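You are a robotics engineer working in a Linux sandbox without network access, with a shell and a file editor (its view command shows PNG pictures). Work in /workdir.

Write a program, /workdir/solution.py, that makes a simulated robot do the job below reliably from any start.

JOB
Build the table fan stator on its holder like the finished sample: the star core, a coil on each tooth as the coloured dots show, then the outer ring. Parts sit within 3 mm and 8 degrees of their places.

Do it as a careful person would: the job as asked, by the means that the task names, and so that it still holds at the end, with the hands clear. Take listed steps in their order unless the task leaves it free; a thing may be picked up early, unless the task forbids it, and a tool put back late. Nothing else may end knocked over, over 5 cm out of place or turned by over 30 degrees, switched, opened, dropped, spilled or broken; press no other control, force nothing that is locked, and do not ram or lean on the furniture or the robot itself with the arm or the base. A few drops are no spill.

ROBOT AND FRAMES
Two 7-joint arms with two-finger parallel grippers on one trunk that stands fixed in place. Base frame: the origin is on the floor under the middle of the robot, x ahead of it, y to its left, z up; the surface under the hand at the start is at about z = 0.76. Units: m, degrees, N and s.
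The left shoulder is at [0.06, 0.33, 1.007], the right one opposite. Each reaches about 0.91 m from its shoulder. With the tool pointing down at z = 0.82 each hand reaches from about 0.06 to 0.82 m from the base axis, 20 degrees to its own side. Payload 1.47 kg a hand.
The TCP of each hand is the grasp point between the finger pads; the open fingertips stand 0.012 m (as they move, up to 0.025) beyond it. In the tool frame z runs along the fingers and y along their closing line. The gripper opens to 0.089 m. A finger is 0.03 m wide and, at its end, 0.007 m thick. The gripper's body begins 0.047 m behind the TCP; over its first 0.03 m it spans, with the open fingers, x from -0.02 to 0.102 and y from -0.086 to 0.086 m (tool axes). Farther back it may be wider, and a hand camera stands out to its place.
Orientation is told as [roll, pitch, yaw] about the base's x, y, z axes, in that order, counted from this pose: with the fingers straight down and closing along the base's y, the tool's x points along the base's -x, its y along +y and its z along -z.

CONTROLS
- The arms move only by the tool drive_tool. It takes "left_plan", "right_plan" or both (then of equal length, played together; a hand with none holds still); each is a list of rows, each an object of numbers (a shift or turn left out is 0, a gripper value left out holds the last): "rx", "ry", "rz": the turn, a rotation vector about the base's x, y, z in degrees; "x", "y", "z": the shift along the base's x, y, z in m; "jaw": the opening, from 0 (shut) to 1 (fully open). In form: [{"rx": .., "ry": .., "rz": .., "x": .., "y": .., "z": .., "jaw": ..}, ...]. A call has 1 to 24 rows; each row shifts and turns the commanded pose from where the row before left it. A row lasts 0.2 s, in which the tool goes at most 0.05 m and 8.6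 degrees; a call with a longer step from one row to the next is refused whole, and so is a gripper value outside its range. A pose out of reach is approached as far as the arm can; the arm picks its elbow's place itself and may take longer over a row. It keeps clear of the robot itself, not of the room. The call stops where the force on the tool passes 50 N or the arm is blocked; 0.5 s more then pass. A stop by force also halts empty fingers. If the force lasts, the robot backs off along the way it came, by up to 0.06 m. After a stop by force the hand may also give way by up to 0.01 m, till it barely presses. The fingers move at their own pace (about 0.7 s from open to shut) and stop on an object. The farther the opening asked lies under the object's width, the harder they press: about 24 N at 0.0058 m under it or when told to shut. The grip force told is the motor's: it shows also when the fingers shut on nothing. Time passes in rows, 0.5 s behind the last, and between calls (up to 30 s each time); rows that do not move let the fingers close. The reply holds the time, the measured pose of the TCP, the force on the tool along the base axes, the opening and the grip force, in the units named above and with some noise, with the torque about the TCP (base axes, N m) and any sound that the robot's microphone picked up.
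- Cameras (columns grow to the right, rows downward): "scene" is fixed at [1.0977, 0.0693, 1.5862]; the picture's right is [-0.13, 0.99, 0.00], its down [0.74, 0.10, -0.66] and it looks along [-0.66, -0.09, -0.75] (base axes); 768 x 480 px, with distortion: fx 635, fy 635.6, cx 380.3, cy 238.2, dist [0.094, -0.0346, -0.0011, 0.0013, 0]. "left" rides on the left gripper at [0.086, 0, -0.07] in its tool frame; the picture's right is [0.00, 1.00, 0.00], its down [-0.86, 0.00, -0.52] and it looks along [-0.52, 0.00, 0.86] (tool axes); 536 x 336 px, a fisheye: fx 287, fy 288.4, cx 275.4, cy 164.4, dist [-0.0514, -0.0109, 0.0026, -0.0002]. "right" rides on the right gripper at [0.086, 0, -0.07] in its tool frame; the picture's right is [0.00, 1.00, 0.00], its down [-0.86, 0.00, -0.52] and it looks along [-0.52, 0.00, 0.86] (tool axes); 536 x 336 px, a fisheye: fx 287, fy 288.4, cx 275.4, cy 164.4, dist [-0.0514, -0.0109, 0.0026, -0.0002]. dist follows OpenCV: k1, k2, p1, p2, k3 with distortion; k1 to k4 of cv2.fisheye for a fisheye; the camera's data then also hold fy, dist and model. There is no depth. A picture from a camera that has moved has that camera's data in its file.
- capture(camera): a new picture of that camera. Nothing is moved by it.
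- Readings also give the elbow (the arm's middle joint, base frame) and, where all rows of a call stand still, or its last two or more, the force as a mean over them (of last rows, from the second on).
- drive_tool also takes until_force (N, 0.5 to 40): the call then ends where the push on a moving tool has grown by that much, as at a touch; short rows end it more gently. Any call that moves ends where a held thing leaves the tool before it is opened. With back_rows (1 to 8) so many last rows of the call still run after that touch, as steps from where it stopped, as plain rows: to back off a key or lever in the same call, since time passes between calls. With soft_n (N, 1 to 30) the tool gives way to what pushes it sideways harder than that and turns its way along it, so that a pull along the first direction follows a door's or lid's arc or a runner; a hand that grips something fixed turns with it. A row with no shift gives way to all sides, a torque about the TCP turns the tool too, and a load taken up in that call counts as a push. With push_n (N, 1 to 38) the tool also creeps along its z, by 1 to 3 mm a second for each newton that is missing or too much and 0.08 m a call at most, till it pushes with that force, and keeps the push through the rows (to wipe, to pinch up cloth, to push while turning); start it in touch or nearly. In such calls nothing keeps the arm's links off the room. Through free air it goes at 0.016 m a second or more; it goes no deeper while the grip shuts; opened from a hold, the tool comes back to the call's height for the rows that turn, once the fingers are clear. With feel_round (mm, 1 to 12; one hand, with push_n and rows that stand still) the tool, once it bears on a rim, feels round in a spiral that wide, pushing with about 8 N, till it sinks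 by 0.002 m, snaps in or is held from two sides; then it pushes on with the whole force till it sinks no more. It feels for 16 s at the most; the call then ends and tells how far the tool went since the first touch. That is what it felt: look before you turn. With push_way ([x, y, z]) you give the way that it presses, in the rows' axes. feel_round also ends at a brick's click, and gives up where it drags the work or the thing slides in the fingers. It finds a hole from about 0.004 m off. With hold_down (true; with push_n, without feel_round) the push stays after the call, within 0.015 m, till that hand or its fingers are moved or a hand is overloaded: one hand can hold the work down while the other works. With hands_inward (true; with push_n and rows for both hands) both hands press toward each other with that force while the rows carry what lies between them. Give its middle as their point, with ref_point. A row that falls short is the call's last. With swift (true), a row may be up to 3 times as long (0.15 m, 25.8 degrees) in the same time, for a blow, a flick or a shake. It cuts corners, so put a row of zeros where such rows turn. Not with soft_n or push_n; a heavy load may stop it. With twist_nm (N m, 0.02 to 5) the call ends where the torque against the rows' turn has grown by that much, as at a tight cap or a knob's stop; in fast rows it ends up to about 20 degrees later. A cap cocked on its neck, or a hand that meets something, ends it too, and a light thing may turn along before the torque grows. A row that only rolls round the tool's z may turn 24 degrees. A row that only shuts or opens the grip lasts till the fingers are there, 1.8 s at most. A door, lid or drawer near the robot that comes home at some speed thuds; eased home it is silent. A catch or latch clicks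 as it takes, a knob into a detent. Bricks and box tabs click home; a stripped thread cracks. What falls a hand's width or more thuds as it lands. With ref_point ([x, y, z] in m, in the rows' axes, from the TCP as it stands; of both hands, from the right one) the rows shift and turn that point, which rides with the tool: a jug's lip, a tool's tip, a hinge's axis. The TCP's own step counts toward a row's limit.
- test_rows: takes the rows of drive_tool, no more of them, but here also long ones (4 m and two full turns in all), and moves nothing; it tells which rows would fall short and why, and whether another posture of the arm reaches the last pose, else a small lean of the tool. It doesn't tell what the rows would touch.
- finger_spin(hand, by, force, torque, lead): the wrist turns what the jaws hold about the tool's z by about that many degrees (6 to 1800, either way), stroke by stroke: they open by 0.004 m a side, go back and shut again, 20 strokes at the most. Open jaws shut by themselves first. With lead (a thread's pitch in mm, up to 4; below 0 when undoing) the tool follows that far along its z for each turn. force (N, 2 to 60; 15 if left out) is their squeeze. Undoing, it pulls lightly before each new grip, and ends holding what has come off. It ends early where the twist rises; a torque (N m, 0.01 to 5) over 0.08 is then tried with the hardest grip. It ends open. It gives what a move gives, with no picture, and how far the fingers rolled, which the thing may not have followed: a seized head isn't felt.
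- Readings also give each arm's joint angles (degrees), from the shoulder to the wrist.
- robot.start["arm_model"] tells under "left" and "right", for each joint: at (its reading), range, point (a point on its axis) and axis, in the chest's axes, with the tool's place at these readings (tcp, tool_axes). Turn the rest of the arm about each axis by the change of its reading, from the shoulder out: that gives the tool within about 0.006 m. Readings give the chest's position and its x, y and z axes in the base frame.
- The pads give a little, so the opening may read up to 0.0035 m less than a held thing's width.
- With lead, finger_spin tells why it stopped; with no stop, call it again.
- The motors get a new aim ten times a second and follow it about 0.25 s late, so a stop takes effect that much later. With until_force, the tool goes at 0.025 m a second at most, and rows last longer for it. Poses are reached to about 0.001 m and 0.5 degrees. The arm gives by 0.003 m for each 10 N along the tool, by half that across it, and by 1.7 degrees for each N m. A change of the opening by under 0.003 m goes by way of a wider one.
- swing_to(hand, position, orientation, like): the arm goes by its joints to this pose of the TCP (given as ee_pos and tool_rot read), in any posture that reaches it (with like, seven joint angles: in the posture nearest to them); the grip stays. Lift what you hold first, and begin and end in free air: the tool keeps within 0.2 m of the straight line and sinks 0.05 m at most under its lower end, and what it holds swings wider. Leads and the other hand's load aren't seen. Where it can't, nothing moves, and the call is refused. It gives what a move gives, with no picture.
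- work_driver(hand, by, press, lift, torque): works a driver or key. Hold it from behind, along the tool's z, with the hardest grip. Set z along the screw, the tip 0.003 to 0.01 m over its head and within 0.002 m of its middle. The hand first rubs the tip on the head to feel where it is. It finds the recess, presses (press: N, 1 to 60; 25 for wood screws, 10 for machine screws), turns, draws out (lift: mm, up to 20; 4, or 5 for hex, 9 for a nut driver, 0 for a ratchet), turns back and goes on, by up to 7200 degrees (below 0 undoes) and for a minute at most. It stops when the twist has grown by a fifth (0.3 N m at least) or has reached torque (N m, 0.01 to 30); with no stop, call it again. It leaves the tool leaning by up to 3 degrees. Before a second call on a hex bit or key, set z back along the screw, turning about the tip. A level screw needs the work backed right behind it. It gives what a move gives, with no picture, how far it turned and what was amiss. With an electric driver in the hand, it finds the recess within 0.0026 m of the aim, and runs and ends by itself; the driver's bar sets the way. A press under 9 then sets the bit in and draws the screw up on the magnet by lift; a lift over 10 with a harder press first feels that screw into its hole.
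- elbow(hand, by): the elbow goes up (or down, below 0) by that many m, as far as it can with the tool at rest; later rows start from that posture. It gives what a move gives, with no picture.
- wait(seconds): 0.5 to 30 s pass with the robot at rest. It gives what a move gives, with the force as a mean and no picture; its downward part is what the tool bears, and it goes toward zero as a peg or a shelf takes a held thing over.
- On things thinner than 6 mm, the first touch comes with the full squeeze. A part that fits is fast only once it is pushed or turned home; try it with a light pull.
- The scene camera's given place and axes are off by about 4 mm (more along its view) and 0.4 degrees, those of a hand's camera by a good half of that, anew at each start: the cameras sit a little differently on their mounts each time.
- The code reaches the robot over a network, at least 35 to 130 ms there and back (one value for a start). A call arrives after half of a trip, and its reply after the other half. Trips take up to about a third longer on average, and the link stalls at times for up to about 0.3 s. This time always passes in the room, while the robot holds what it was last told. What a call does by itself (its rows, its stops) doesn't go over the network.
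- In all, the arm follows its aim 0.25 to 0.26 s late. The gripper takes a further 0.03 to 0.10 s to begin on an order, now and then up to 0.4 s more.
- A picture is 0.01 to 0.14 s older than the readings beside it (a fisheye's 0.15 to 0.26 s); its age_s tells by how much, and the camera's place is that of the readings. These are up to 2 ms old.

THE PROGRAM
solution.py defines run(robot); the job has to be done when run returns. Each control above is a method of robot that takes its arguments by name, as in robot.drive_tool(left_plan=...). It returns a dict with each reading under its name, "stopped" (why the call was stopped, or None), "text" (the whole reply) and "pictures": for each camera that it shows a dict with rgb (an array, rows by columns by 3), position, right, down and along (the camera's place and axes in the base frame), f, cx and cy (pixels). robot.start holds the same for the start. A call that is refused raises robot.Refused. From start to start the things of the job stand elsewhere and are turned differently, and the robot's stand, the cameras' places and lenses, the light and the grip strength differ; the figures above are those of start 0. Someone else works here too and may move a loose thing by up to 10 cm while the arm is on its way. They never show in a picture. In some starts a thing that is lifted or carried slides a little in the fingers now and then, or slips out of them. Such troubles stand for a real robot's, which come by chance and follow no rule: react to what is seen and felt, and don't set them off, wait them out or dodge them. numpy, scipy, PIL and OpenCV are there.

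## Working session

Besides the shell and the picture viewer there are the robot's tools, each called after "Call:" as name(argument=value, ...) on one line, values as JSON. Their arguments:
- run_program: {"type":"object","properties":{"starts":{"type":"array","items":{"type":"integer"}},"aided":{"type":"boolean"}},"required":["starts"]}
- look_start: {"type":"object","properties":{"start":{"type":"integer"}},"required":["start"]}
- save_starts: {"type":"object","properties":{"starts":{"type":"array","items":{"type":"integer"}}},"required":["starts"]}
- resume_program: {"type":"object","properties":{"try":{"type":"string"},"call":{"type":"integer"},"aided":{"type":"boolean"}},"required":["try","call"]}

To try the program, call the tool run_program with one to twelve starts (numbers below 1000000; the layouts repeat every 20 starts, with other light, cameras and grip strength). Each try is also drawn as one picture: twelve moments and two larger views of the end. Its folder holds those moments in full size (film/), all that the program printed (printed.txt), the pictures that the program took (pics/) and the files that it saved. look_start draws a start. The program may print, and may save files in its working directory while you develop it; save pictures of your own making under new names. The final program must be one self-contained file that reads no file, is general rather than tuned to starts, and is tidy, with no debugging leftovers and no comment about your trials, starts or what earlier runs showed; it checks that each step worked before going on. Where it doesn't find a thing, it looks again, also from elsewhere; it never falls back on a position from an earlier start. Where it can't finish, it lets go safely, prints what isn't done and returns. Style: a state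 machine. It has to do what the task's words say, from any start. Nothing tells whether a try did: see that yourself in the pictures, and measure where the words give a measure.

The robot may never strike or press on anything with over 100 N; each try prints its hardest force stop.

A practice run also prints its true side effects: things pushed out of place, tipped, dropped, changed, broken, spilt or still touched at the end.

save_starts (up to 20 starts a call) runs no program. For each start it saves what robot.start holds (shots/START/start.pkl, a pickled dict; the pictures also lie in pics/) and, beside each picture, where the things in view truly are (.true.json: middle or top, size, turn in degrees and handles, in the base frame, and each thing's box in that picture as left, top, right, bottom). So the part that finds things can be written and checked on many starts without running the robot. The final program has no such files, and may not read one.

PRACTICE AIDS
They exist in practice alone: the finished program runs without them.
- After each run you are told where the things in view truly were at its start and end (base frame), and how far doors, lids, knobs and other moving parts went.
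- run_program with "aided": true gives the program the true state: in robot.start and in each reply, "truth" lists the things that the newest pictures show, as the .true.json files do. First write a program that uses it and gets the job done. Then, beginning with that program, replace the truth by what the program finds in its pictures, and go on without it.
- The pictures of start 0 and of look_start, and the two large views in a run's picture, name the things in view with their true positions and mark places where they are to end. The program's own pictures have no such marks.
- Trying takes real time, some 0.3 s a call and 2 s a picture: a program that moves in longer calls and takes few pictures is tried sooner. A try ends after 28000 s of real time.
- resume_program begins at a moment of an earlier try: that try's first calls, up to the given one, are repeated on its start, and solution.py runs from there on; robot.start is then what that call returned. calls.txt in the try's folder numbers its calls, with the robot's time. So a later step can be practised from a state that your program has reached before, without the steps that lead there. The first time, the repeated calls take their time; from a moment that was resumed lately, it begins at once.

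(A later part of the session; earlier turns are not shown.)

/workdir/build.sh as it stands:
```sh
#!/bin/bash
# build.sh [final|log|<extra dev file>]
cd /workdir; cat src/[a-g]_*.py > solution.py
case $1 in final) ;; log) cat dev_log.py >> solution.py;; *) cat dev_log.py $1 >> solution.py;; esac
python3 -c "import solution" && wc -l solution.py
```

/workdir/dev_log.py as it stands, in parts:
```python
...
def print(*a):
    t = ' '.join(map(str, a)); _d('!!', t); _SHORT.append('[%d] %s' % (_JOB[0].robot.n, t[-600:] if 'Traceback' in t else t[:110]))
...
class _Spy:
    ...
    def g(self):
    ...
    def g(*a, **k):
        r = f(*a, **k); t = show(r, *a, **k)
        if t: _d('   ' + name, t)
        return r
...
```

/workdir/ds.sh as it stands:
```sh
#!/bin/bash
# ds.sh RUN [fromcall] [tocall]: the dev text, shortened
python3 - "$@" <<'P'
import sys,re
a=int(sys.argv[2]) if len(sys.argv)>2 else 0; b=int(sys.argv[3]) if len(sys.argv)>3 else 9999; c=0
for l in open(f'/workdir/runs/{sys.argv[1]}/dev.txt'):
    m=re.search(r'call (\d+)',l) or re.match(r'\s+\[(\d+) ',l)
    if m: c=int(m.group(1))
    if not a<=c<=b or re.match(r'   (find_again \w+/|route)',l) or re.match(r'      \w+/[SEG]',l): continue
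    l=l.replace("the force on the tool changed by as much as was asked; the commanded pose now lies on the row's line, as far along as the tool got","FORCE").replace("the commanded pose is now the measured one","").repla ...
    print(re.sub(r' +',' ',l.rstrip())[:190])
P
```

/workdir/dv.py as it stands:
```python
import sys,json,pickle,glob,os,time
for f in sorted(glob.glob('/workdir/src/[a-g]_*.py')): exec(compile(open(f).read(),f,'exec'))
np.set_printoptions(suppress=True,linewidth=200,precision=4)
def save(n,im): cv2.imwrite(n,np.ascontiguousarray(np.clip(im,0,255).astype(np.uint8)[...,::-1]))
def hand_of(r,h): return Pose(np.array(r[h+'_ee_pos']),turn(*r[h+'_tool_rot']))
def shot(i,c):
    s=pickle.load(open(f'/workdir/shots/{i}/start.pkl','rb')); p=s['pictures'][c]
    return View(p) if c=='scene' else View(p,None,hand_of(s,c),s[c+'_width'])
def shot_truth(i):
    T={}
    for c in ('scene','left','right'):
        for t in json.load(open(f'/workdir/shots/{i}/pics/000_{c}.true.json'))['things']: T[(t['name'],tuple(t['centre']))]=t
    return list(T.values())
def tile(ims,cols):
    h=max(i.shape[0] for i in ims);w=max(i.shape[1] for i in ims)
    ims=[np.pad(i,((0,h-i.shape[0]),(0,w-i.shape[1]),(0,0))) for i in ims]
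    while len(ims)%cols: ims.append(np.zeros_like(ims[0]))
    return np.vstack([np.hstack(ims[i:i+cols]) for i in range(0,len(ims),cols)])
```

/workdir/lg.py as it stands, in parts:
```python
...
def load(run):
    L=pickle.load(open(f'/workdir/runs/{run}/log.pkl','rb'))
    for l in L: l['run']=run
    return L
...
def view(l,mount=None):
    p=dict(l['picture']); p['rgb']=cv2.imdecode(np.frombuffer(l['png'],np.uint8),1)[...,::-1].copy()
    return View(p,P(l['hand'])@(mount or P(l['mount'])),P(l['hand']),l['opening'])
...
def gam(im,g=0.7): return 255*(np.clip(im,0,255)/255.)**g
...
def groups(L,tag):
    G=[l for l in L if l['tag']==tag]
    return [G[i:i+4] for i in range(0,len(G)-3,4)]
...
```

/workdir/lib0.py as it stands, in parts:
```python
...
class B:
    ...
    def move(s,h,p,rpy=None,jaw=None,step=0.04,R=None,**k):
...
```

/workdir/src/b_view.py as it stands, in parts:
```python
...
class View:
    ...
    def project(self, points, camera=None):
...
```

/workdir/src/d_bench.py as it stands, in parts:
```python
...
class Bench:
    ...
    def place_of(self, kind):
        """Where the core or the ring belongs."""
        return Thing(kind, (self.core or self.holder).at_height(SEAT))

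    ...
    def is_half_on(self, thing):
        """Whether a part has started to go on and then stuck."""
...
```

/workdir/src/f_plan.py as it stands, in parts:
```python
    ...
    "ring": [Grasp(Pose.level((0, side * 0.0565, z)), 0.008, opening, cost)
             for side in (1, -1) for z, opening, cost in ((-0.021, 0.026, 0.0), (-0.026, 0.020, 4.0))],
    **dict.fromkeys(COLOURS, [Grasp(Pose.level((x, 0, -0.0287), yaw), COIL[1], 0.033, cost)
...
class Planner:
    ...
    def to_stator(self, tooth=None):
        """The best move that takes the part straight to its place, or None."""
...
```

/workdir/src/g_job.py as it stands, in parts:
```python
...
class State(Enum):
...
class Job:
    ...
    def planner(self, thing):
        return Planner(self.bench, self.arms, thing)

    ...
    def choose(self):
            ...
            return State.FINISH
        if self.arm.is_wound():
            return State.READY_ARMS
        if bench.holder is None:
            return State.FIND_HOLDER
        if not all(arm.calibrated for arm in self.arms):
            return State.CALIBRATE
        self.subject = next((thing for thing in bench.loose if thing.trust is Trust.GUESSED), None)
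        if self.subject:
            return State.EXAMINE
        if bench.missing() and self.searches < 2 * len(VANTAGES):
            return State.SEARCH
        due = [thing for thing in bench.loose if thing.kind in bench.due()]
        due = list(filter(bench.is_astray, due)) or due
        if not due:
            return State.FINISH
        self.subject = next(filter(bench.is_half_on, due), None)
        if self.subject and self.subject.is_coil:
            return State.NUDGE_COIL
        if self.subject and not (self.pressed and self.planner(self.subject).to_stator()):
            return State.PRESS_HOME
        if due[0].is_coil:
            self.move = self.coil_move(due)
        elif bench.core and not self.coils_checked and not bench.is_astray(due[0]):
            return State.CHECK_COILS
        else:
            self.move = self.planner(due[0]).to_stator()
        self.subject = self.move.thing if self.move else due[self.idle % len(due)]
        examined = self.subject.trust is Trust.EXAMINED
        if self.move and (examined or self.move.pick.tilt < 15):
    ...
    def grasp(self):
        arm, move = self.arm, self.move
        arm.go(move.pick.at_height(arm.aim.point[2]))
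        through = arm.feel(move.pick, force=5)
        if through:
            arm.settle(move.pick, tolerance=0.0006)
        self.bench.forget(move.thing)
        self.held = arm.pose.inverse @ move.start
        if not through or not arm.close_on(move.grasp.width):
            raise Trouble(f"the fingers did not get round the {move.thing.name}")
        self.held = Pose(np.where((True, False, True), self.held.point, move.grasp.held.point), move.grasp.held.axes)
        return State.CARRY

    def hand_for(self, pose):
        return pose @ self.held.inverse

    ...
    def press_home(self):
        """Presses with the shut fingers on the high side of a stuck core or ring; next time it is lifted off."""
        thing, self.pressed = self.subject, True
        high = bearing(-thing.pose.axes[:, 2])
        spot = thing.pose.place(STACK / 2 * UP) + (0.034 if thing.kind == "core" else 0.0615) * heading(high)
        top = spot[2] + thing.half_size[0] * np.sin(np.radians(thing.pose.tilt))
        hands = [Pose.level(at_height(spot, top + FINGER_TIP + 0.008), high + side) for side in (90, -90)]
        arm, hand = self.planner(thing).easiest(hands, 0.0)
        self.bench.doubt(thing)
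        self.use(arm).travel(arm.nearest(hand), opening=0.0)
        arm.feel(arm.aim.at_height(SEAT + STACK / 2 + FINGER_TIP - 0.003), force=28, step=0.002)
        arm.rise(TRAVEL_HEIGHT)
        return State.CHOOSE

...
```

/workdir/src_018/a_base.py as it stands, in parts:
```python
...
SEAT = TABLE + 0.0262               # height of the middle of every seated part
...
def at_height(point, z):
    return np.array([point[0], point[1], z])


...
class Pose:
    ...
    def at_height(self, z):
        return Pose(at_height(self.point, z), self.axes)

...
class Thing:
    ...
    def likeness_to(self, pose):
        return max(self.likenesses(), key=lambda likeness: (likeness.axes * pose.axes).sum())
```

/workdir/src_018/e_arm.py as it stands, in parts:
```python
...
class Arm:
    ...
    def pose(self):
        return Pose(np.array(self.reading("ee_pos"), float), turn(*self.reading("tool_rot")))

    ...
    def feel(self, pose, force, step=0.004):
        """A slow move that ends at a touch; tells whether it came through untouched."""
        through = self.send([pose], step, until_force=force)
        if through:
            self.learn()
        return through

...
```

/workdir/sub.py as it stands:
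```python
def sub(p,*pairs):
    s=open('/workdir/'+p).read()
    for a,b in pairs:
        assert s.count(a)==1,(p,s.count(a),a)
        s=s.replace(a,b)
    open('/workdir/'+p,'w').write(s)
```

Call:
resume_program(try="018_start58", call=496, aided=true)

```text
start 58: the program ran to its end; ended at 844 s after 54 calls; force stops 0; side effects: oil can tipped; oil can was pushed out of place; picture: runs/021_start58/film.png
truly, at the start (base frame, m): star core middle [0.634, 0.114, 0.77], turned -76.0 degrees; blue coil middle [0.508, 0.054, 0.776], turned -124.0 degrees; blue coil middle [0.473, -0.052, 0.776], turned -68.0 degrees; blue coil middle [0.486, -0.101, 0.776], turned 8.0 degrees; blue coil middle [0.509, 0.172, 0.776], turned 34.0 degrees; yellow coil middle [0.541, -0.333, 0.776], turned -17.0 degrees; yellow coil middle [0.457, -0.246, 0.776], turned -108.0 degrees; yellow coil middle [0.489, -0.316, 0.776], turned -29.0 degrees; yellow coil middle [0.687, -0.111, 0.776], turned 61.0 degrees; outer ring middle [0.59, -0.23, 0.77], turned -103.0 degrees; finished sample stator middle [0.623, 0.269, 0.79], turned -90.0 degrees; oil can middle [0.755, -0.34, 0.853], turned 110.0 degrees
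truly, at the end (base frame, m): star core middle [0.59, -0.049, 0.786], turned -90.0 degrees; blue coil middle [0.634, -0.05, 0.786], turned 0.0 degrees; blue coil middle [0.59, -0.092, 0.786], turned -90.0 degrees; blue coil middle [0.547, -0.049, 0.786], turned -1.0 degrees; blue coil middle [0.59, -0.007, 0.786], turned 90.0 degrees; yellow coil middle [0.621, -0.019, 0.786], turned -135.0 degrees; yellow coil middle [0.56, -0.019, 0.786], turned -45.0 degrees; yellow coil middle [0.56, -0.08, 0.786], turned 45.0 degrees; yellow coil middle [0.621, -0.08, 0.786], turned 135.0 degrees; outer ring middle [0.591, -0.05, 0.796], turned -91.0 degrees; finished sample stator middle [0.623, 0.269, 0.79], turned -90.0 degrees
[12] press_home
[28] press_home
[45] press_home
[52] Not seated: the outer ring
real 170 s, cpu 9 s, robot 844 s, 52 calls, 12 looks
```

```bash
cd /workdir && ./ds.sh 021_start58 | head -14; grep press_home runs/021_start58/trace.txt | cut -c1-170 | head -5; grep -n "OUTLINES\|def ring_\|def core_\|def outline" src/c_find.py | head; sed -n 1,40p src/c_find.py; python3 - <<'E'
from lg import *
L=load('021_start58'); g=groups(L,'examine')[1]
ims=[]
for l in g:
    v=view(l); c=v.project(at_height(l['core'][0],SEAT+0.01)).astype(int)
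    im=gam(v.rgb)[max(c[1]-100,0):c[1]+100,max(c[0]-130,0):c[0]+130]
    ims.append(cv2.resize(im.astype(np.uint8),(650,500),interpolation=cv2.INTER_CUBIC))
save('v/a.png',tile(ims,2))
print([t for t in g[0]['truth'] if 'ring' in t['name'] or 'core' in t['name']])
E
```

```text
-- examine call 0 t=0 ring/G [ 3.1 -0.9 52.4] yaw -135 tilt 0
 examine_outline ring/S [ 2. 0.5 35.6] yaw -0 tilt 9 <err [-0.1 0.9 -0.4] yaw -0, tt 9> share 0.61
-- press_home call 12 t=754 ring/E [ 2. 0.5 35.6] yaw -0 tilt 9 <err [-0.1 0.9 -0.4] yaw -0, tt 9>
 [15 drive_tool 767.6s press_home] stopped in row 15 (right hand): FORCE [] [-0.5, -1.0, 1.3]
-- examine call 16 t=769 ring/G [ 2. 0.5 35.6] yaw -0 tilt 9 <err [-0.1 0.9 -0.4] yaw -0, tt 9>
 examine_outline ring/S [ 1.9 0.6 35.7] yaw -0 tilt 9 <err [-0.2 0.9 -0.3] yaw 1, tt 9> share 0.64
-- press_home call 28 t=788 ring/E [ 1.9 0.6 35.7] yaw -0 tilt 9 <err [-0.2 0.9 -0.3] yaw 1, tt 9>
 [32 drive_tool 802.2s press_home] stopped in row 15 (right hand): FORCE [] [-1.2, -1.8, 5.4]
-- examine call 33 t=804 ring/G [ 1.9 0.6 35.7] yaw -0 tilt 9 <err [-0.2 0.9 -0.3] yaw 1, tt 9>
 examine_outline ring/S [ 1.7 0.5 35.7] yaw -1 tilt 9 <err [-0.4 0.9 -0.3] yaw 0, tt 9> share 0.64
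-- press_home call 45 t=822 ring/E [ 1.7 0.5 35.7] yaw -1 tilt 9 <err [-0.4 0.9 -0.3] yaw 0, tt 9>
 [49 drive_tool 836.6s press_home] stopped in row 14 (right hand): FORCE [] [0.1, -0.4, 3.6]
-- finish call 50 t=838
!! Not seated: the outer ring
13 press_home r drive n=24 d=[-62.1   6.9  -0.1] jaw=0.0 -> [-55.6  16.7 146.2] [0.1, 0.1, -104.4] w 0.0000 F [0.2, 0.4, 0.3] 
14 press_home r drive n=2 d=[ -0.1  -0.4 -57.1] jaw=0.0 -> [-54.4  17.4  88.7] [0.1, 0.0, -104.5] w 0.0000 F [-0.4, 0.3, -0.3] 
15 press_home r drive n=16 d=[  0.    0.  -30.2] jaw=None -> [-54.   17.1  79.9] [0.6, 0.1, -104.7] w 0.0000 F [-0.5, -1.0, 1.3] stopped in row 15 (right hand): the force
16 press_home r drive n=3 d=[ 0.   0.  65.1] jaw=None -> [-53.4  15.3 143.7] [0.6, 0.3, -104.6] w 0.0000 F [-0.9, 0.0, -1.0] 
29 press_home r drive n=24 d=[-59.    2.    0.1] jaw=0.0 -> [-54.9  13.4 144.9] [0.1, 0.1, -109.2] w 0.0001 F [-0.5, 0.1, 0.3] 
20:def outline(kind):
35:OUTLINES = {kind: outline(kind) for kind in ("core", "ring")}
40:    points, tangents = OUTLINES[thing.kind]
65:def outline_guesses(views, kind, grid, count):
76:        points, tangents = (part @ turn(yaw=yaw).T for part in OUTLINES[kind])
# ------------------------------------------------------------------ the core and the ring, by their edges

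SLIDE_AND_SPIN = np.eye(6)[[0, 1, 5]]       # how a thing that rests on a level surface can move
ANY_WAY = np.eye(6)
BEVEL = 0.0005                              # a top edge shows this far under the top face


def polygon(points, spacing):
    """Points and tangents along a line of straight pieces, repeated eight times round the z axis."""
    places, tangents = [], []
        a, b = at_height(a, 0), at_height(b, 0)
        count = max(1, round(np.linalg.norm(b - a) / spacing))
        places += [a + (b - a) * (i + 0.5) / count for i in range(count)]
        tangents += [unit(b - a)] * count
    turns = [turn(yaw=yaw).T for yaw in range(0, 360, 45)]
    return np.concatenate([places @ t for t in turns]), np.concatenate([tangents @ t for t in turns])


def outline(kind):
    """The part's outline at half height: points, and tangents that have the metal on their left."""
    if kind == "core":
        shoulder, tooth = SHOULDER_WIDTH / 2, TOOTH_WIDTH / 2
        side = [(np.sqrt(CORE_HUB ** 2 - shoulder ** 2), -shoulder), (CORE_SHOULDER, -shoulder),
                (CORE_SHOULDER, -tooth), (CORE_TIP, -tooth)]
        outer = polygon(side + [(x, -y) for x, y in side[::-1]], 0.003)
        inner = circle(CORE_BORE, 0, 40)
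    else:
        half_flat = RING_BORE * np.tan(np.pi / 8)
        outer = circle(RING_RADIUS, 0, 96)
        inner = polygon([(RING_BORE, -half_flat), (RING_BORE, half_flat)], 0.0035)
    return np.concatenate([outer[0], inner[0]]), np.concatenate([outer[1], -inner[1]])


OUTLINES = {kind: outline(kind) for kind in ("core", "ring")}


def visible_outline(view, thing, foot):
    """The top edges and, with `foot`, the foot of every wall that the camera faces."""
    points, tangents = OUTLINES[thing.kind]
[{'name': 'star core', 'centre': [0.59, -0.049, 0.786], 'size': [0.104, 0.104, 0.02], 'yaw': -90.0, 'tilt': 0, 'foot_top_z': [0.776, 0.796]}, {'name': 'outer ring', 'centre': [0.592, -0.05, 0.796], 'size': [0.121, 0.121, 0.02], 'yaw': -91.0, 'tilt': 9, 'foot_top_z': [0.775, 0.818]}]
```

View /workdir/v/a.png

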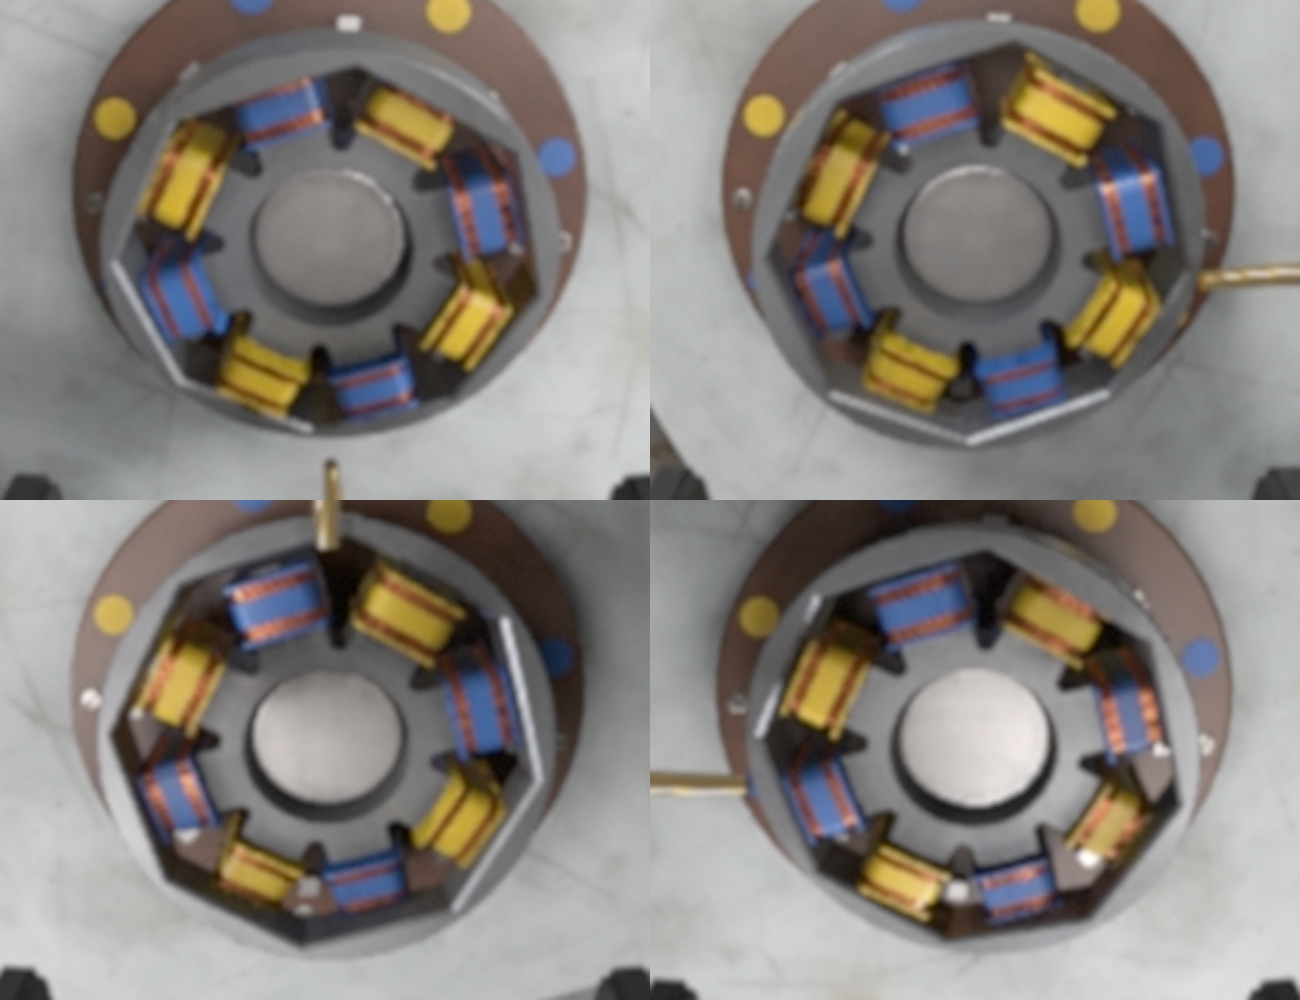

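```bash
cd /workdir && sed -i 's/FINGER_TIP - 0.003), force=28, step=0.002)/FINGER_TIP - 0.003), force=14, step=0.002)/' src/g_job.py && cat > ed.py <<'E'
from sub import sub
sub('src/f_plan.py',('(-0.026, 0.020, 4.0)','(-0.028, 0.017, 4.0)'))
sub('src/g_job.py',('''        if self.subject and not (self.pressed and self.planner(self.subject).to_stator()):
            return State.PRESS_HOME
''','''        if self.subject:
            wedged = self.pressed or self.subject.pose.tilt > 8
            if not (wedged and self.planner(self.subject).to_stator()):
                return State.PRESS_HOME
'''))
E
python3 ed.py; python3 mkres.py 018_start58 496 && echo "PATIENCE = 7" >> dev_res.py && ./build.sh dev_res.py
```

```text
examine 496 [('ring', (array([ 0.5931, -0.0506,  0.8124]), array([[-0.701 ,  0.7132,  0.0006],
       [-0.7132, -0.701 , -0.003 ],
       [-0.0018, -0.0025,  1.    ]])), 'GUESSED')]
1851 solution.py
```

Call:
resume_program(try="018_start58", call=496, aided=true)

```text
start 58: the program ran to its end; ended at 870 s after 89 calls; force stops 0; side effects: oil can tipped; oil can was pushed out of place; picture: runs/022_start58/film.png
truly, at the start (base frame, m): star core middle [0.634, 0.114, 0.77], turned -76.0 degrees; blue coil middle [0.508, 0.054, 0.776], turned -124.0 degrees; blue coil middle [0.473, -0.052, 0.776], turned -68.0 degrees; blue coil middle [0.486, -0.101, 0.776], turned 8.0 degrees; blue coil middle [0.509, 0.172, 0.776], turned 34.0 degrees; yellow coil middle [0.541, -0.333, 0.776], turned -17.0 degrees; yellow coil middle [0.457, -0.246, 0.776], turned -108.0 degrees; yellow coil middle [0.489, -0.316, 0.776], turned -29.0 degrees; yellow coil middle [0.687, -0.111, 0.776], turned 61.0 degrees; outer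 ring middle [0.59, -0.23, 0.77], turned -103.0 degrees; finished sample stator middle [0.623, 0.269, 0.79], turned -90.0 degrees; oil can middle [0.755, -0.34, 0.853], turned 110.0 degrees
truly, at the end (base frame, m): star core middle [0.589, -0.05, 0.786], turned -90.0 degrees; blue coil middle [0.632, -0.05, 0.786], turned -1.0 degrees; blue coil middle [0.589, -0.093, 0.786], turned -92.0 degrees; blue coil middle [0.546, -0.05, 0.786], turned 0.0 degrees; blue coil middle [0.589, -0.007, 0.786], turned 89.0 degrees; yellow coil middle [0.62, -0.02, 0.786], turned -135.0 degrees; yellow coil middle [0.559, -0.019, 0.786], turned -45.0 degrees; yellow coil middle [0.558, -0.08, 0.786], turned 45.0 degrees; yellow coil middle [0.62, -0.081, 0.786], turned 135.0 degrees; outer ring middle [0.589, -0.05, 0.786], turned -90.0 degrees; finished sample stator middle [0.623, 0.269, 0.79], turned -90.0 degrees
[30] lower on: the part slipped out of the fingers
[87] The stator is built.
real 232 s, cpu 12 s, robot 870 s, 87 calls, 20 looks
```

```bash
cd /workdir && ./ds.sh 022_start58 | grep -v fit_coil | head -24; sed -n 14,32p runs/022_start58/trace.txt | cut -c1-170
```

```text
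-- examine call 0 t=0 ring/G [ 3.1 -0.9 52.4] yaw -135 tilt 0
 examine_outline ring/S [ 2. 0.6 35.6] yaw -0 tilt 9 <err [-0.1 1. -0.4] yaw -0, tt 9> share 0.62
-- move call 12 t=754 right ring/E [ 2. 0.6 35.6] yaw -0 tilt 9 <err [-0.1 1. -0.4] yaw -0, tt 9> tooth None cost 6.6 grasp [ 0. 56. -28.] gyaw 0 pick tilt 9 cpu 0.5
-- lower_on call 26 t=776
 fit_outline [-5.4 -4.2 7.6] rot [-9. -3.7 -1.3] share 0.31 w 0.0084 ring/S [-5.6 7. 72.9] yaw -91 tilt 10 <err [-0.7 7.4 22.9] yaw -2, tt 14>
 measure_grip SLID
 [30 drive_tool 779.9s lower_on] stopped in row 2 (right hand): the held thing left the tool; ['stopped in row 2 (right hand): the held thing left the tool; '] [0.1, -0.2, 0.7]
!! lower on: the part slipped out of the fingers
-- recover call 30 t=780
-- examine call 32 t=782 ring/G [ 2. 0.6 35.6] yaw -90 tilt 0 <err [ 6.9 1. -14.4] yaw -1, tt 14>
 examine_outline ring/S [ 2.1 -0.5 35.9] yaw -1 tilt 9 <err [-0. 0.9 -0.1] yaw -0, tt 9> share 0.61
-- move call 44 t=801 right ring/E [ 2.1 -0.5 35.9] yaw -1 tilt 9 <err [-0. 0.9 -0.1] yaw -0, tt 9> tooth None cost 6.5 grasp [ 0. 56. -28.] gyaw 0 pick tilt 9 cpu 0.5
-- lower_on call 58 t=824
 fit_outline [-3.8 -1. 2.2] rot [2.4 4.7 5.7] share 0.39 w 0.0085 ring/S [-1. 4.9 66.2] yaw -84 tilt 5 <err [-0.1 5.3 9.2] yaw 6, tt 7>
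 measure_grip SLID
 fit_outline [-0.5 0.6 -3.2] rot [-6.9 -0.7 -3.9] share 0.44 w 0.0085 ring/S [ 0.1 5.1 62.6] yaw -93 tilt 6 <err [1.1 5.5 4.6] yaw 1, tt 8>
 measure_grip SLID
 fit_outline [ 4.4 -0.9 -7.6] rot [-3.6 -4.6 -1. ] share 0.78 w 0.0085 ring/S [-0.8 -4.9 58.1] yaw -91 tilt 6 <err [0.1 0.5 0.1] yaw -0, tt 5>
 measure_grip SLID
 [70 drive_tool 835.6s lower_on] stopped in row 10 (right hand): FORCE [] [1.7, 0.1, -2.6]
-- examine call 72 t=838 ring/G [ 0.2 0.4 37.8] yaw -90 tilt 0 <err [ 1.1 5.8 -20.2] yaw 1, tt 5>
 examine_outline ring/S [-0.8 0.2 26.9] yaw 0 tilt 1 <err [0.2 0.6 0.9] yaw 0, tt 0> share 0.66
-- finish call 85 t=859
!! The stator is built.
19 approach r wait n=0 d=[0 0 0] jaw=[] -> [-48.7  -2.9 102.7] [-9.1, 2.5, -90.1] w 0.0169 F [-0.7, -0.5, -0.5] 
21 grasp r drive n=1 d=[-0.2  0.5  0. ] jaw=None -> [-48.9  -1.4 103. ] [-9.1, 2.5, -90.0] w 0.0169 F [0.1, 0.0, 0.0] 
22 grasp r drive n=8 d=[ -0.1   0.2 -30.4] jaw=None -> [-49.5  -1.3  71.5] [-9.1, 2.5, -90.0] w 0.0169 F [0.1, 0.2, -0.1] 
23 grasp r drive n=1 d=[0.1 0.3 0.4] jaw=None -> [-49.5  -1.3  72.5] [-9.0, 2.5, -90.1] w 0.0169 F [-0.2, 0.5, -0.7] 
24 grasp r drive n=1 d=[0 0 0] jaw=0.0 -> [-49.4  -0.4  72.5] [-9.3, 2.1, -90.0] w 0.0079 F [-0.8, 0.8, -0.4] 
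25 carry r drive n=3 d=[ 0.   0.  41.3] jaw=None -> [-47.1  -5.5 108.3] [-9.1, 1.5, -90.4] w 0.0085 F [4.4, -2.5, -10.5] 
26 carry r drive n=2 d=[-7.8  1.4 -7.3] jaw=None -> [-56.3  -1.8 103.3] [-0.3, 0.2, -89.6] w 0.0085 F [4.6, -1.0, -8.2] 
27 lower_on r drive n=1 d=[ -0.1   0.3 -11.8] jaw=None -> [-58.4   1.   93.6] [0.0, -0.2, -89.5] w 0.0084 F [-1.3, 0.4, -3.2] 
28 lower_on r wait n=0 d=[0 0 0] jaw=[] -> [-57.9   0.7  93.6] [0.1, -0.1, -89.4] w 0.0084 F [-0.6, 1.5, -3.2] 
30 lower_on r drive n=2 d=[  2.4  -8.2 -16.8] jaw=None -> [-54.1  -8.2  79.5] [8.6, 3.5, -88.3] w 0.0002 F [0.1, -0.2, 0.7] stopped in row 2 (right hand): the held thing 
31 recover r drive n=3 d=[ 0.  0. 50.] jaw=None -> [-54.1  -7.3 129.2] [8.6, 3.5, -88.2] w 0.0002 F [0.2, -0.4, -0.4] 
32 recover r drive n=1 d=[ 0.   0.  15.6] jaw=None -> [-55.2  -7.2 142.9] [8.6, 3.5, -88.2] w 0.0002 F [0.3, -0.3, 0.0] 
33 examine r drive n=11 d=[66.   5.3  0.6] jaw=1.0 -> [ 12.   -2.5 146.9] [-0.2, -0.2, -17.0] w 0.0889 F [-0.1, -0.1, 0.4] 
34 examine r wait n=0 d=[0 0 0] jaw=[] -> [ 11.8  -2.5 146.6] [-0.2, -0.2, -17.1] w 0.0889 F [0.0, 0.4, 0.1] 
36 examine r drive n=13 d=[-12.6  -6.6  -0.6] jaw=1.0 -> [ -1.4  -8.8 146.6] [-0.3, 0.0, -107.4] w 0.0889 F [0.6, -0.3, 0.4] 
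37 examine r wait n=0 d=[0 0 0] jaw=[] -> [ -1.6  -8.4 146.5] [-0.3, 0.0, -107.2] w 0.0889 F [0.3, 0.2, 0.1] 
39 examine r drive n=13 d=[-6.5 12.4 -0.5] jaw=1.0 -> [ -7.3   3.8 145.4] [-0.2, -0.1, 163.1] w 0.0889 F [0.4, 0.0, -0.7] 
40 examine r wait n=0 d=[0 0 0] jaw=[] -> [ -7.3   3.5 145.4] [-0.2, -0.1, 163.3] w 0.0889 F [-0.5, -1.3, 0.4] 
42 examine r drive n=13 d=[12.4  6.5 -0.1] jaw=1.0 -> [  4.4   9.7 146. ] [0.1, -0.1, 72.5] w 0.0889 F [-0.2, 1.2, 0.4] 
```

```bash
cd /workdir && cat > ed.py <<'E'
from sub import sub
sub('src/g_job.py',('''        arm, move = self.arm, self.move
        lifted, *way =''','''        arm, move = self.arm, self.move
        if self.bench.is_half_on(move.thing):       # it would bind if it were lifted askew
            level = self.bench.place_of(move.thing.kind).likeness_to(move.start)
            arm.feel(self.hand_for(level).at_height(arm.aim.point[2]), force=10, step=0.001)
        lifted, *way ='''))
E
python3 ed.py; python3 mkres.py 018_start58 496 && echo "PATIENCE = 7" >> dev_res.py && ./build.sh dev_res.py
```

```text
examine 496 [('ring', (array([ 0.5931, -0.0506,  0.8124]), array([[-0.701 ,  0.7132,  0.0006],
       [-0.7132, -0.701 , -0.003 ],
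       [-0.0018, -0.0025,  1.    ]])), 'GUESSED')]
1854 solution.py
```

Call:
resume_program(try="018_start58", call=496, aided=true)

```text
start 58: the program ran to its end; ended at 824 s after 60 calls; force stops 0; side effects: oil can tipped; oil can was pushed out of place; picture: runs/023_start58/film.png
truly, at the start (base frame, m): star core middle [0.634, 0.114, 0.77], turned -76.0 degrees; blue coil middle [0.508, 0.054, 0.776], turned -124.0 degrees; blue coil middle [0.473, -0.052, 0.776], turned -68.0 degrees; blue coil middle [0.486, -0.101, 0.776], turned 8.0 degrees; blue coil middle [0.509, 0.172, 0.776], turned 34.0 degrees; yellow coil middle [0.541, -0.333, 0.776], turned -17.0 degrees; yellow coil middle [0.457, -0.246, 0.776], turned -108.0 degrees; yellow coil middle [0.489, -0.316, 0.776], turned -29.0 degrees; yellow coil middle [0.687, -0.111, 0.776], turned 61.0 degrees; outer ring middle [0.59, -0.23, 0.77], turned -103.0 degrees; finished sample stator middle [0.623, 0.269, 0.79], turned -90.0 degrees; oil can middle [0.755, -0.34, 0.853], turned 110.0 degrees
truly, at the end (base frame, m): star core middle [0.59, -0.05, 0.786], turned -90.0 degrees; blue coil middle [0.633, -0.05, 0.786], turned 0.0 degrees; blue coil middle [0.59, -0.093, 0.786], turned -90.0 degrees; blue coil middle [0.546, -0.05, 0.786], turned -1.0 degrees; blue coil middle [0.59, -0.007, 0.786], turned 88.0 degrees; yellow coil middle [0.62, -0.02, 0.786], turned -137.0 degrees; yellow coil middle [0.56, -0.02, 0.786], turned -46.0 degrees; yellow coil middle [0.559, -0.081, 0.786], turned 45.0 degrees; yellow coil middle [0.62, -0.08, 0.786], turned 135.0 degrees; outer ring middle [0.59, -0.05, 0.786], turned -93.0 degrees; finished sample stator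 middle [0.623, 0.269, 0.79], turned -90.0 degrees
[58] The stator is built.
real 157 s, cpu 8 s, robot 824 s, 58 calls, 13 looks
```

```bash
cd /workdir && ./ds.sh 023_start58 | grep -v fit_coil | head -16; grep "carry\|lower_on" runs/023_start58/trace.txt | cut -c1-150 | head -14
```

```text
-- examine call 0 t=0 ring/G [ 3.1 -0.9 52.4] yaw -135 tilt 0
 examine_outline ring/S [ 2. 0.6 35.5] yaw -0 tilt 9 <err [-0.1 0.9 -0.5] yaw -0, tt 9> share 0.61
-- move call 12 t=754 right ring/E [ 2. 0.6 35.5] yaw -0 tilt 9 <err [-0.1 0.9 -0.5] yaw -0, tt 9> tooth None cost 6.6 grasp [ 0. 56. -28.] gyaw 0 pick tilt 9 cpu 0.5
-- lower_on call 26 t=777
 fit_outline [-2.7 0.4 2.8] rot [1.9 2.2 4.8] share 0.35 w 0.0087 ring/S [ 2.3 0.8 66.3] yaw -85 tilt 3 <err [ 2.2 2.2 11.3] yaw 5, tt 9>
 measure_grip SLID
 fit_outline [-2.3 -1.2 3.2] rot [ 0.6 3.7 -2.1] share 0.33 w 0.0084 ring/S [-1. 4.1 68. ] yaw -91 tilt 4 <err [ 0.9 5.4 11. ] yaw 3, tt 7>
 measure_grip SLID
 fit_outline [ 2.4 0.6 -5.3] rot [-3.9 0. 1. ] share 0.46 w 0.0081 ring/S [-1. 1.3 59.6] yaw -89 tilt 4 <err [-0.1 2.7 2.6] yaw 3, tt 6>
 measure_grip SLID
-- examine call 43 t=793 ring/G [-0.1 1.5 46. ] yaw -90 tilt 1 <err [ 0.8 2.9 -11. ] yaw 2, tt 6>
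 examine_outline ring/S [ 0.1 -0.3 26.1] yaw 42 tilt 0 <err [0. 0.1 0.1] yaw 0, tt 0> share 0.57
-- finish call 56 t=813
!! The stator is built.
24 carry r drive n=7 d=[-7.  -0.1  0. ] jaw=None -> [-54.5  -1.   71.2] [0.0, 0.3, -89.8] w 0.0083 F [6.4, 2.2, 0.2] 
25 carry r drive n=2 d=[ 0.  0. 23.] jaw=None -> [-53.9  -2.9  92.3] [0.1, -0.1, -89.6] w 0.0087 F [7.4, 0.9, -4.7] 
26 carry r drive n=1 d=[-1.2  0.5  0.7] jaw=None -> [-53.8  -3.2  92.8] [0.0, 0.0, -89.6] w 0.0087 F [10.6, 1.6, -6.9] 
27 lower_on r drive n=1 d=[-0.8  0.6 -2.6] jaw=None -> [-54.7  -3.   90.6] [0.3, -0.1, -89.7] w 0.0087 F [11.6, 1.0, -6.7] 
28 lower_on r wait n=0 d=[0 0 0] jaw=[] -> [-54.7  -3.   90.7] [0.3, -0.1, -89.7] w 0.0087 F [11.2, 1.0, -6.1] 
30 lower_on r drive n=1 d=[-0.2  3.6 -0.7] jaw=None -> [-56.4   2.4  91.2] [-1.5, -1.8, -93.6] w 0.0084 F [9.5, 2.6, -4.3] 
31 lower_on r wait n=0 d=[0 0 0] jaw=[] -> [-56.4   2.5  91.1] [-1.5, -1.9, -93.7] w 0.0084 F [9.6, 1.9, -5.4] 
33 lower_on r drive n=1 d=[ 1.4 -3.3 -2.3] jaw=None -> [-55.9   2.3  89.8] [-2.8, -5.4, -91.8] w 0.0081 F [6.6, 4.7, -4.0] 
34 lower_on r wait n=0 d=[0 0 0] jaw=[] -> [-55.9   2.3  89.4] [-2.9, -5.4, -91.7] w 0.0081 F [5.5, 4.3, -4.2] 
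36 lower_on r drive n=1 d=[-1.8  2.6 -6.7] jaw=None -> [-59.4   4.8  81.8] [1.4, -5.8, -93.2] w 0.0081 F [3.8, 2.5, -4.4] 
37 lower_on r drive n=1 d=[ 1.7 -1.6  0.2] jaw=None -> [-58.9   3.8  82. ] [1.1, -5.7, -92.7] w 0.0081 F [3.0, 4.9, -4.1] 
38 lower_on r drive n=1 d=[ 1.3 -0.9  0.1] jaw=None -> [-58.    3.3  81.9] [0.9, -5.7, -92.7] w 0.0081 F [0.8, 4.1, -2.6] 
39 lower_on r drive n=1 d=[ 0.7 -0.6  0.1] jaw=None -> [-57.7   3.   82.2] [0.8, -5.8, -92.7] w 0.0081 F [0.3, 4.7, -3.1] 
40 lower_on r drive n=1 d=[ 0.5 -0.3  0. ] jaw=None -> [-57.5   2.9  82. ] [0.9, -5.7, -92.7] w 0.0081 F [-0.3, 4.6, -1.8] 
```

```bash
cd /workdir && cat > ed.py <<'E'
from sub import sub
sub('src/g_job.py',('''        if self.bench.is_half_on(move.thing):       # it would bind if it were lifted askew
            level = self.bench.place_of(move.thing.kind).likeness_to(move.start)
            arm.feel(self.hand_for(level).at_height(arm.aim.point[2]), force=10, step=0.001)
''',''))
E
python3 ed.py; ./build.sh log
```

```text
1824 solution.py
```

Call:
run_program(starts=[10,16,19,32,38,42], aided=true)

```text
start 10: the program ran to its end; ended at 695 s after 455 calls; force stops 0; side effects: none; picture: runs/024_start10/film.png
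truly, at the start (base frame, m): star core middle [0.608, 0.131, 0.77], turned 73.0 degrees; blue coil middle [0.495, 0.11, 0.776], turned 58.0 degrees; blue coil middle [0.51, 0.068, 0.776], turned -173.0 degrees; blue coil middle [0.511, 0.312, 0.776], turned -53.0 degrees; blue coil middle [0.492, 0.167, 0.776], turned -98.0 degrees; yellow coil middle [0.476, -0.105, 0.776], turned 84.0 degrees; yellow coil middle [0.555, -0.346, 0.776], turned -120.0 degrees; yellow coil middle [0.471, -0.153, 0.776], turned 137.0 degrees; yellow coil middle [0.626, -0.413, 0.776], turned 147.0 degrees; outer ring middle [0.583, -0.231, 0.77], turned 66.0 degrees; finished sample stator middle [0.624, 0.275, 0.79], turned -89.0 degrees
truly, at the end (base frame, m): star core middle [0.59, -0.05, 0.786], turned 45.0 degrees; blue coil middle [0.59, -0.007, 0.786], turned 90.0 degrees; blue coil middle [0.633, -0.05, 0.786], turned 180.0 degrees; blue coil middle [0.546, -0.049, 0.786], turned -1.0 degrees; blue coil middle [0.59, -0.093, 0.786], turned -90.0 degrees; yellow coil middle [0.62, -0.02, 0.786], turned 45.0 degrees; yellow coil middle [0.62, -0.08, 0.786], turned -45.0 degrees; yellow coil middle [0.559, -0.08, 0.786], turned 45.0 degrees; yellow coil middle [0.559, -0.019, 0.786], turned 135.0 degrees; outer ring middle [0.59, -0.05, 0.786], turned 90.0 degrees; finished sample stator middle [0.624, 0.275, 0.79], turned -89.0 degrees
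[328] stand_coil
[384] nudge_coil
[394] nudge_coil
[402] nudge_coil
[410] nudge_coil
[455] The stator is built.
real 975 s, cpu 43 s, robot 695 s, 455 calls, 84 looks

start 16: the program ran to its end; ended at 657 s after 448 calls; force stops 0; side effects: none; picture: runs/024_start16/film.png
truly, at the start (base frame, m): star core middle [0.644, 0.223, 0.77], turned -77.0 degrees; blue coil middle [0.489, 0.344, 0.776], turned -113.0 degrees; blue coil middle [0.476, 0.06, 0.776], turned 50.0 degrees; blue coil middle [0.484, 0.384, 0.776], turned 69.0 degrees; blue coil middle [0.477, 0.251, 0.776], turned 158.0 degrees; yellow coil middle [0.512, -0.055, 0.776], turned 97.0 degrees; yellow coil middle [0.5, 0.181, 0.776], turned 165.0 degrees; yellow coil middle [0.49, -0.305, 0.776], turned 148.0 degrees; yellow coil middle [0.612, -0.305, 0.776], turned -34.0 degrees; outer ring middle [0.581, -0.165, 0.77], turned 6.0 degrees; finished sample stator middle [0.624, 0.375, 0.79], turned -90.0 degrees
truly, at the end (base frame, m): star core middle [0.59, 0.051, 0.786], turned -90.0 degrees; blue coil middle [0.547, 0.05, 0.786], turned -180.0 degrees; blue coil middle [0.59, 0.008, 0.786], turned 90.0 degrees; blue coil middle [0.633, 0.051, 0.786], turned 0.0 degrees; blue coil middle [0.59, 0.093, 0.786], turned 90.0 degrees; yellow coil middle [0.62, 0.081, 0.786], turned 45.0 degrees; yellow coil middle [0.56, 0.081, 0.786], turned 135.0 degrees; yellow coil middle [0.559, 0.02, 0.786], turned -135.0 degrees; yellow coil middle [0.62, 0.02, 0.786], turned 135.0 degrees; outer ring middle [0.59, 0.05, 0.786], turned 45.0 degrees; finished sample stator middle [0.624, 0.375, 0.79], turned -90.0 degrees
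[338] stand_coil
[393] nudge_coil
[403] nudge_coil
[448] The stator is built.
real 951 s, cpu 40 s, robot 657 s, 448 calls, 83 looks

start 19: the program ran to its end; ended at 556 s after 405 calls; force stops 0; side effects: none; picture: runs/024_start19/film.png
truly, at the start (base frame, m): star core middle [0.489, 0.082, 0.77], turned 124.0 degrees; blue coil middle [0.333, 0.12, 0.776], turned -23.0 degrees; blue coil middle [0.348, -0.167, 0.776], turned -142.0 degrees; blue coil middle [0.33, 0.285, 0.776], turned 22.0 degrees; blue coil middle [0.386, 0.09, 0.776], turned 66.0 degrees; yellow coil middle [0.345, 0.177, 0.776], turned 152.0 degrees; yellow coil middle [0.331, -0.379, 0.776], turned 2.0 degrees; yellow coil middle [0.326, -0.299, 0.776], turned 150.0 degrees; yellow coil middle [0.342, -0.215, 0.776], turned -158.0 degrees; outer ring middle [0.468, -0.236, 0.77], turned -86.0 degrees; oil can middle [0.605, -0.34, 0.853], turned 110.0 degrees; rewound fan stator middle [0.75, -0.2, 0.837], turned 160.0 degrees; finished sample stator middle [0.474, 0.275, 0.79], turned -90.0 degrees; rewound fan bottom cover middle [0.75, -0.2, 0.778], turned 160.0 degrees; plastic tub middle [0.7, 0.04, 0.803], turned 90.0 degrees
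truly, at the end (base frame, m): star core middle [0.44, -0.05, 0.786], turned 90.0 degrees; blue coil middle [0.397, -0.05, 0.786], turned 0.0 degrees; blue coil middle [0.44, -0.093, 0.786], turned -90.0 degrees; blue coil middle [0.483, -0.05, 0.786], turned 0.0 degrees; blue coil middle [0.44, -0.007, 0.786], turned 90.0 degrees; yellow coil middle [0.41, -0.02, 0.786], turned 135.0 degrees; yellow coil middle [0.471, -0.019, 0.786], turned 45.0 degrees; yellow coil middle [0.47, -0.08, 0.786], turned 135.0 degrees; yellow coil middle [0.41, -0.08, 0.786], turned -135.0 degrees; outer ring middle [0.44, -0.05, 0.786], turned -46.0 degrees; finished sample stator middle [0.474, 0.275, 0.79], turned -90.0 degrees; oil can middle [0.605, -0.34, 0.853], turned 110.0 degrees
[329] nudge_coil
[337] nudge_coil
[348] nudge_coil
[357] nudge_coil
[405] The stator is built.
real 826 s, cpu 35 s, robot 556 s, 405 calls, 66 looks

start 32: the program ran to its end; ended at 632 s after 445 calls; force stops 0; side effects: none; picture: runs/024_start32/film.png
truly, at the start (base frame, m): star core middle [0.55, 0.276, 0.77], turned 174.0 degrees; blue coil middle [0.412, 0.159, 0.776], turned 116.0 degrees; blue coil middle [0.446, 0.451, 0.776], turned 36.0 degrees; blue coil middle [0.431, 0.106, 0.776], turned -161.0 degrees; blue coil middle [0.436, 0.392, 0.776], turned 31.0 degrees; yellow coil middle [0.426, 0.335, 0.776], turned -137.0 degrees; yellow coil middle [0.541, -0.207, 0.776], turned -57.0 degrees; yellow coil middle [0.422, 0.055, 0.776], turned -6.0 degrees; yellow coil middle [0.429, -0.201, 0.776], turned 120.0 degrees; outer ring middle [0.526, -0.085, 0.77], turned 4.0 degrees; finished sample stator middle [0.579, 0.432, 0.79], turned -90.0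 degrees; oil can middle [0.705, -0.19, 0.853], turned 110.0 degrees; parts tray middle [0.75, 0.4, 0.772], turned 90.0 degrees; plastic tub middle [0.8, 0.19, 0.803], turned 90.0 degrees
truly, at the end (base frame, m): star core middle [0.539, 0.1, 0.786], turned 135.0 degrees; blue coil middle [0.54, 0.144, 0.786], turned 90.0 degrees; blue coil middle [0.583, 0.101, 0.786], turned 0.0 degrees; blue coil middle [0.54, 0.058, 0.786], turned -90.0 degrees; blue coil middle [0.497, 0.101, 0.786], turned 0.0 degrees; yellow coil middle [0.57, 0.131, 0.786], turned -135.0 degrees; yellow coil middle [0.509, 0.07, 0.786], turned 45.0 degrees; yellow coil middle [0.509, 0.131, 0.786], turned -45.0 degrees; yellow coil middle [0.57, 0.07, 0.786], turned 135.0 degrees; outer ring middle [0.539, 0.101, 0.786], turned 1.0 degrees; finished sample stator middle [0.579, 0.432, 0.79], turned -90.0 degrees
[121] slid
[318] stand_coil
[377] nudge_coil
[385] nudge_coil
[394] nudge_coil
[445] The stator is built.
real 912 s, cpu 39 s, robot 632 s, 445 calls, 77 looks

start 38: the program ran to its end; ended at 638 s after 449 calls; force stops 0; side effects: none; picture: runs/024_start38/film.png
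truly, at the start (base frame, m): star core middle [0.634, 0.114, 0.77], turned -76.0 degrees; blue coil middle [0.508, 0.054, 0.776], turned -124.0 degrees; blue coil middle [0.473, -0.052, 0.776], turned -68.0 degrees; blue coil middle [0.486, -0.101, 0.776], turned 8.0 degrees; blue coil middle [0.509, 0.172, 0.776], turned 34.0 degrees; yellow coil middle [0.541, -0.333, 0.776], turned -17.0 degrees; yellow coil middle [0.457, -0.246, 0.776], turned -108.0 degrees; yellow coil middle [0.489, -0.316, 0.776], turned -29.0 degrees; yellow coil middle [0.687, -0.111, 0.776], turned 61.0 degrees; outer ring middle [0.59, -0.23, 0.77], turned -103.0 degrees; finished sample stator middle [0.623, 0.269, 0.79], turned -90.0 degrees; oil can middle [0.755, -0.34, 0.853], turned 110.0 degrees
truly, at the end (base frame, m): star core middle [0.59, -0.05, 0.786], turned -90.0 degrees; blue coil middle [0.633, -0.051, 0.786], turned 0.0 degrees; blue coil middle [0.59, -0.093, 0.786], turned -90.0 degrees; blue coil middle [0.547, -0.05, 0.786], turned 0.0 degrees; blue coil middle [0.59, -0.007, 0.786], turned 90.0 degrees; yellow coil middle [0.62, -0.02, 0.786], turned 45.0 degrees; yellow coil middle [0.559, -0.08, 0.786], turned -135.0 degrees; yellow coil middle [0.559, -0.02, 0.786], turned -45.0 degrees; yellow coil middle [0.62, -0.081, 0.786], turned 135.0 degrees; outer ring middle [0.59, -0.05, 0.786], turned -90.0 degrees; finished sample stator middle [0.623, 0.269, 0.79], turned -90.0 degrees
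[297] stand_coil
[331] slid
[387] nudge_coil
[396] nudge_coil
[449] The stator is built.
real 926 s, cpu 41 s, robot 638 s, 449 calls, 78 looks

start 42: the program ran to its end; ended at 734 s after 511 calls; force stops 0; side effects: none; picture: runs/024_start42/film.png
truly, at the start (base frame, m): star core middle [0.571, 0.23, 0.77], turned -109.0 degrees; blue coil middle [0.485, 0.002, 0.776], turned 176.0 degrees; blue coil middle [0.476, 0.192, 0.776], turned 119.0 degrees; blue coil middle [0.502, 0.389, 0.776], turned 84.0 degrees; blue coil middle [0.488, 0.084, 0.776], turned -178.0 degrees; yellow coil middle [0.541, -0.045, 0.776], turned -126.0 degrees; yellow coil middle [0.511, -0.308, 0.776], turned -22.0 degrees; yellow coil middle [0.638, -0.309, 0.776], turned 170.0 degrees; yellow coil middle [0.684, -0.029, 0.776], turned 133.0 degrees; outer ring middle [0.583, -0.166, 0.77], turned -145.0 degrees; oil can middle [0.755, -0.24, 0.853], turned 110.0 degrees; finished sample stator middle [0.624, 0.375, 0.79], turned -90.0 degrees
truly, at the end (base frame, m): star core middle [0.59, 0.05, 0.786], turned -135.0 degrees; blue coil middle [0.59, 0.008, 0.786], turned -90.0 degrees; blue coil middle [0.59, 0.093, 0.786], turned 90.0 degrees; blue coil middle [0.633, 0.05, 0.786], turned 0.0 degrees; blue coil middle [0.548, 0.051, 0.786], turned -180.0 degrees; yellow coil middle [0.621, 0.081, 0.786], turned -135.0 degrees; yellow coil middle [0.56, 0.081, 0.786], turned -45.0 degrees; yellow coil middle [0.56, 0.02, 0.786], turned -135.0 degrees; yellow coil middle [0.62, 0.02, 0.786], turned 135.0 degrees; outer ring middle [0.59, 0.05, 0.786], turned -135.0 degrees; finished sample stator middle [0.624, 0.375, 0.79], turned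 -90.0 degrees
[401] nudge_coil
[409] nudge_coil
[419] nudge_coil
[442] carry: the part slipped out of the fingers
[443] recover: the right arm was stopped: stopped in row 3 (right hand): the held thing left the tool; the commanded
[511] The stator is built.
real 1027 s, cpu 43 s, robot 734 s, 511 calls, 92 looks
```

```bash
cd /workdir && ls runs/024_start42/film; ./ds.sh 024_start42 430 470 | grep -v fit_coil | head; python3 - <<'E'
from lg import *
L=load('024_start42'); g=groups(L,'examine')[-1]
ims=[]
def crop(l,p,r=90):
    v=view(l); c=v.project(p).astype(int)
    im=np.pad(gam(v.rgb),((r,r),(r,r),(0,0)))[c[1]:c[1]+2*r,c[0]:c[0]+2*r]
    return cv2.resize(im.astype(np.uint8),(480,480),interpolation=cv2.INTER_CUBIC)
ims.append(crop(g[0],at_height(g[0]['core'][0],SEAT+0.01),110))
a=[l for l in L if l['tag']=='approach' and l['move']['kind']=='core'][0]; ims.append(crop(a,a['move']['start'][0],110))
a=[l for l in L if l['tag']=='approach' and l['move']['kind']=='ring'][0]; ims.append(crop(a,a['move']['start'][0],130))
save('v/a.png',tile(ims,3))
E
```

```text
00_0s.png
01_23s.png
02_65s.png
03_94s.png
04_141s.png
05_180s.png
06_249s.png
07_310s.png
08_429s.png
09_530s.png
10_690s.png
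11_734s.png
-- recover call 442 t=634
 [443 drive_tool 635.5s recover] stopped in row 3 (right hand): the held thing left the tool; ['stopped in row 3 (right hand): the held thing left the tool; '] [-0.4, 0.7, 0.6]
!! recover: the right arm was stopped: stopped in row 3 (right hand): the held thing left the tool;
-- recover call 443 t=636
-- examine call 445 t=638 ring/G [ -7.3 -216.8 10. ] yaw -100 tilt 0 <err [-0.3 -0.4 0. ] yaw 0, tt 0>
 examine_outline ring/S [ -6.5 -216.6 9.7] yaw 35 tilt 1 <err [-0.4 0.9 -0.3] yaw 0, tt 0> share 0.77
-- check_coils call 457 t=656
-- move call 469 t=674 right ring/E [ -6.5 -216.6 9.7] yaw 35 tilt 1 <err [-0.4 0.9 -0.3] yaw 0, tt 0> tooth None cost 1.7 grasp [ 0. 56. -21.] gyaw 0 pick tilt 1 cpu 0.3
 [470 elbow 677.8s approach] None ['right hand out of reach, approached as far as the arm can: row 1'] [-0.6, 0.7, -0.5]
```

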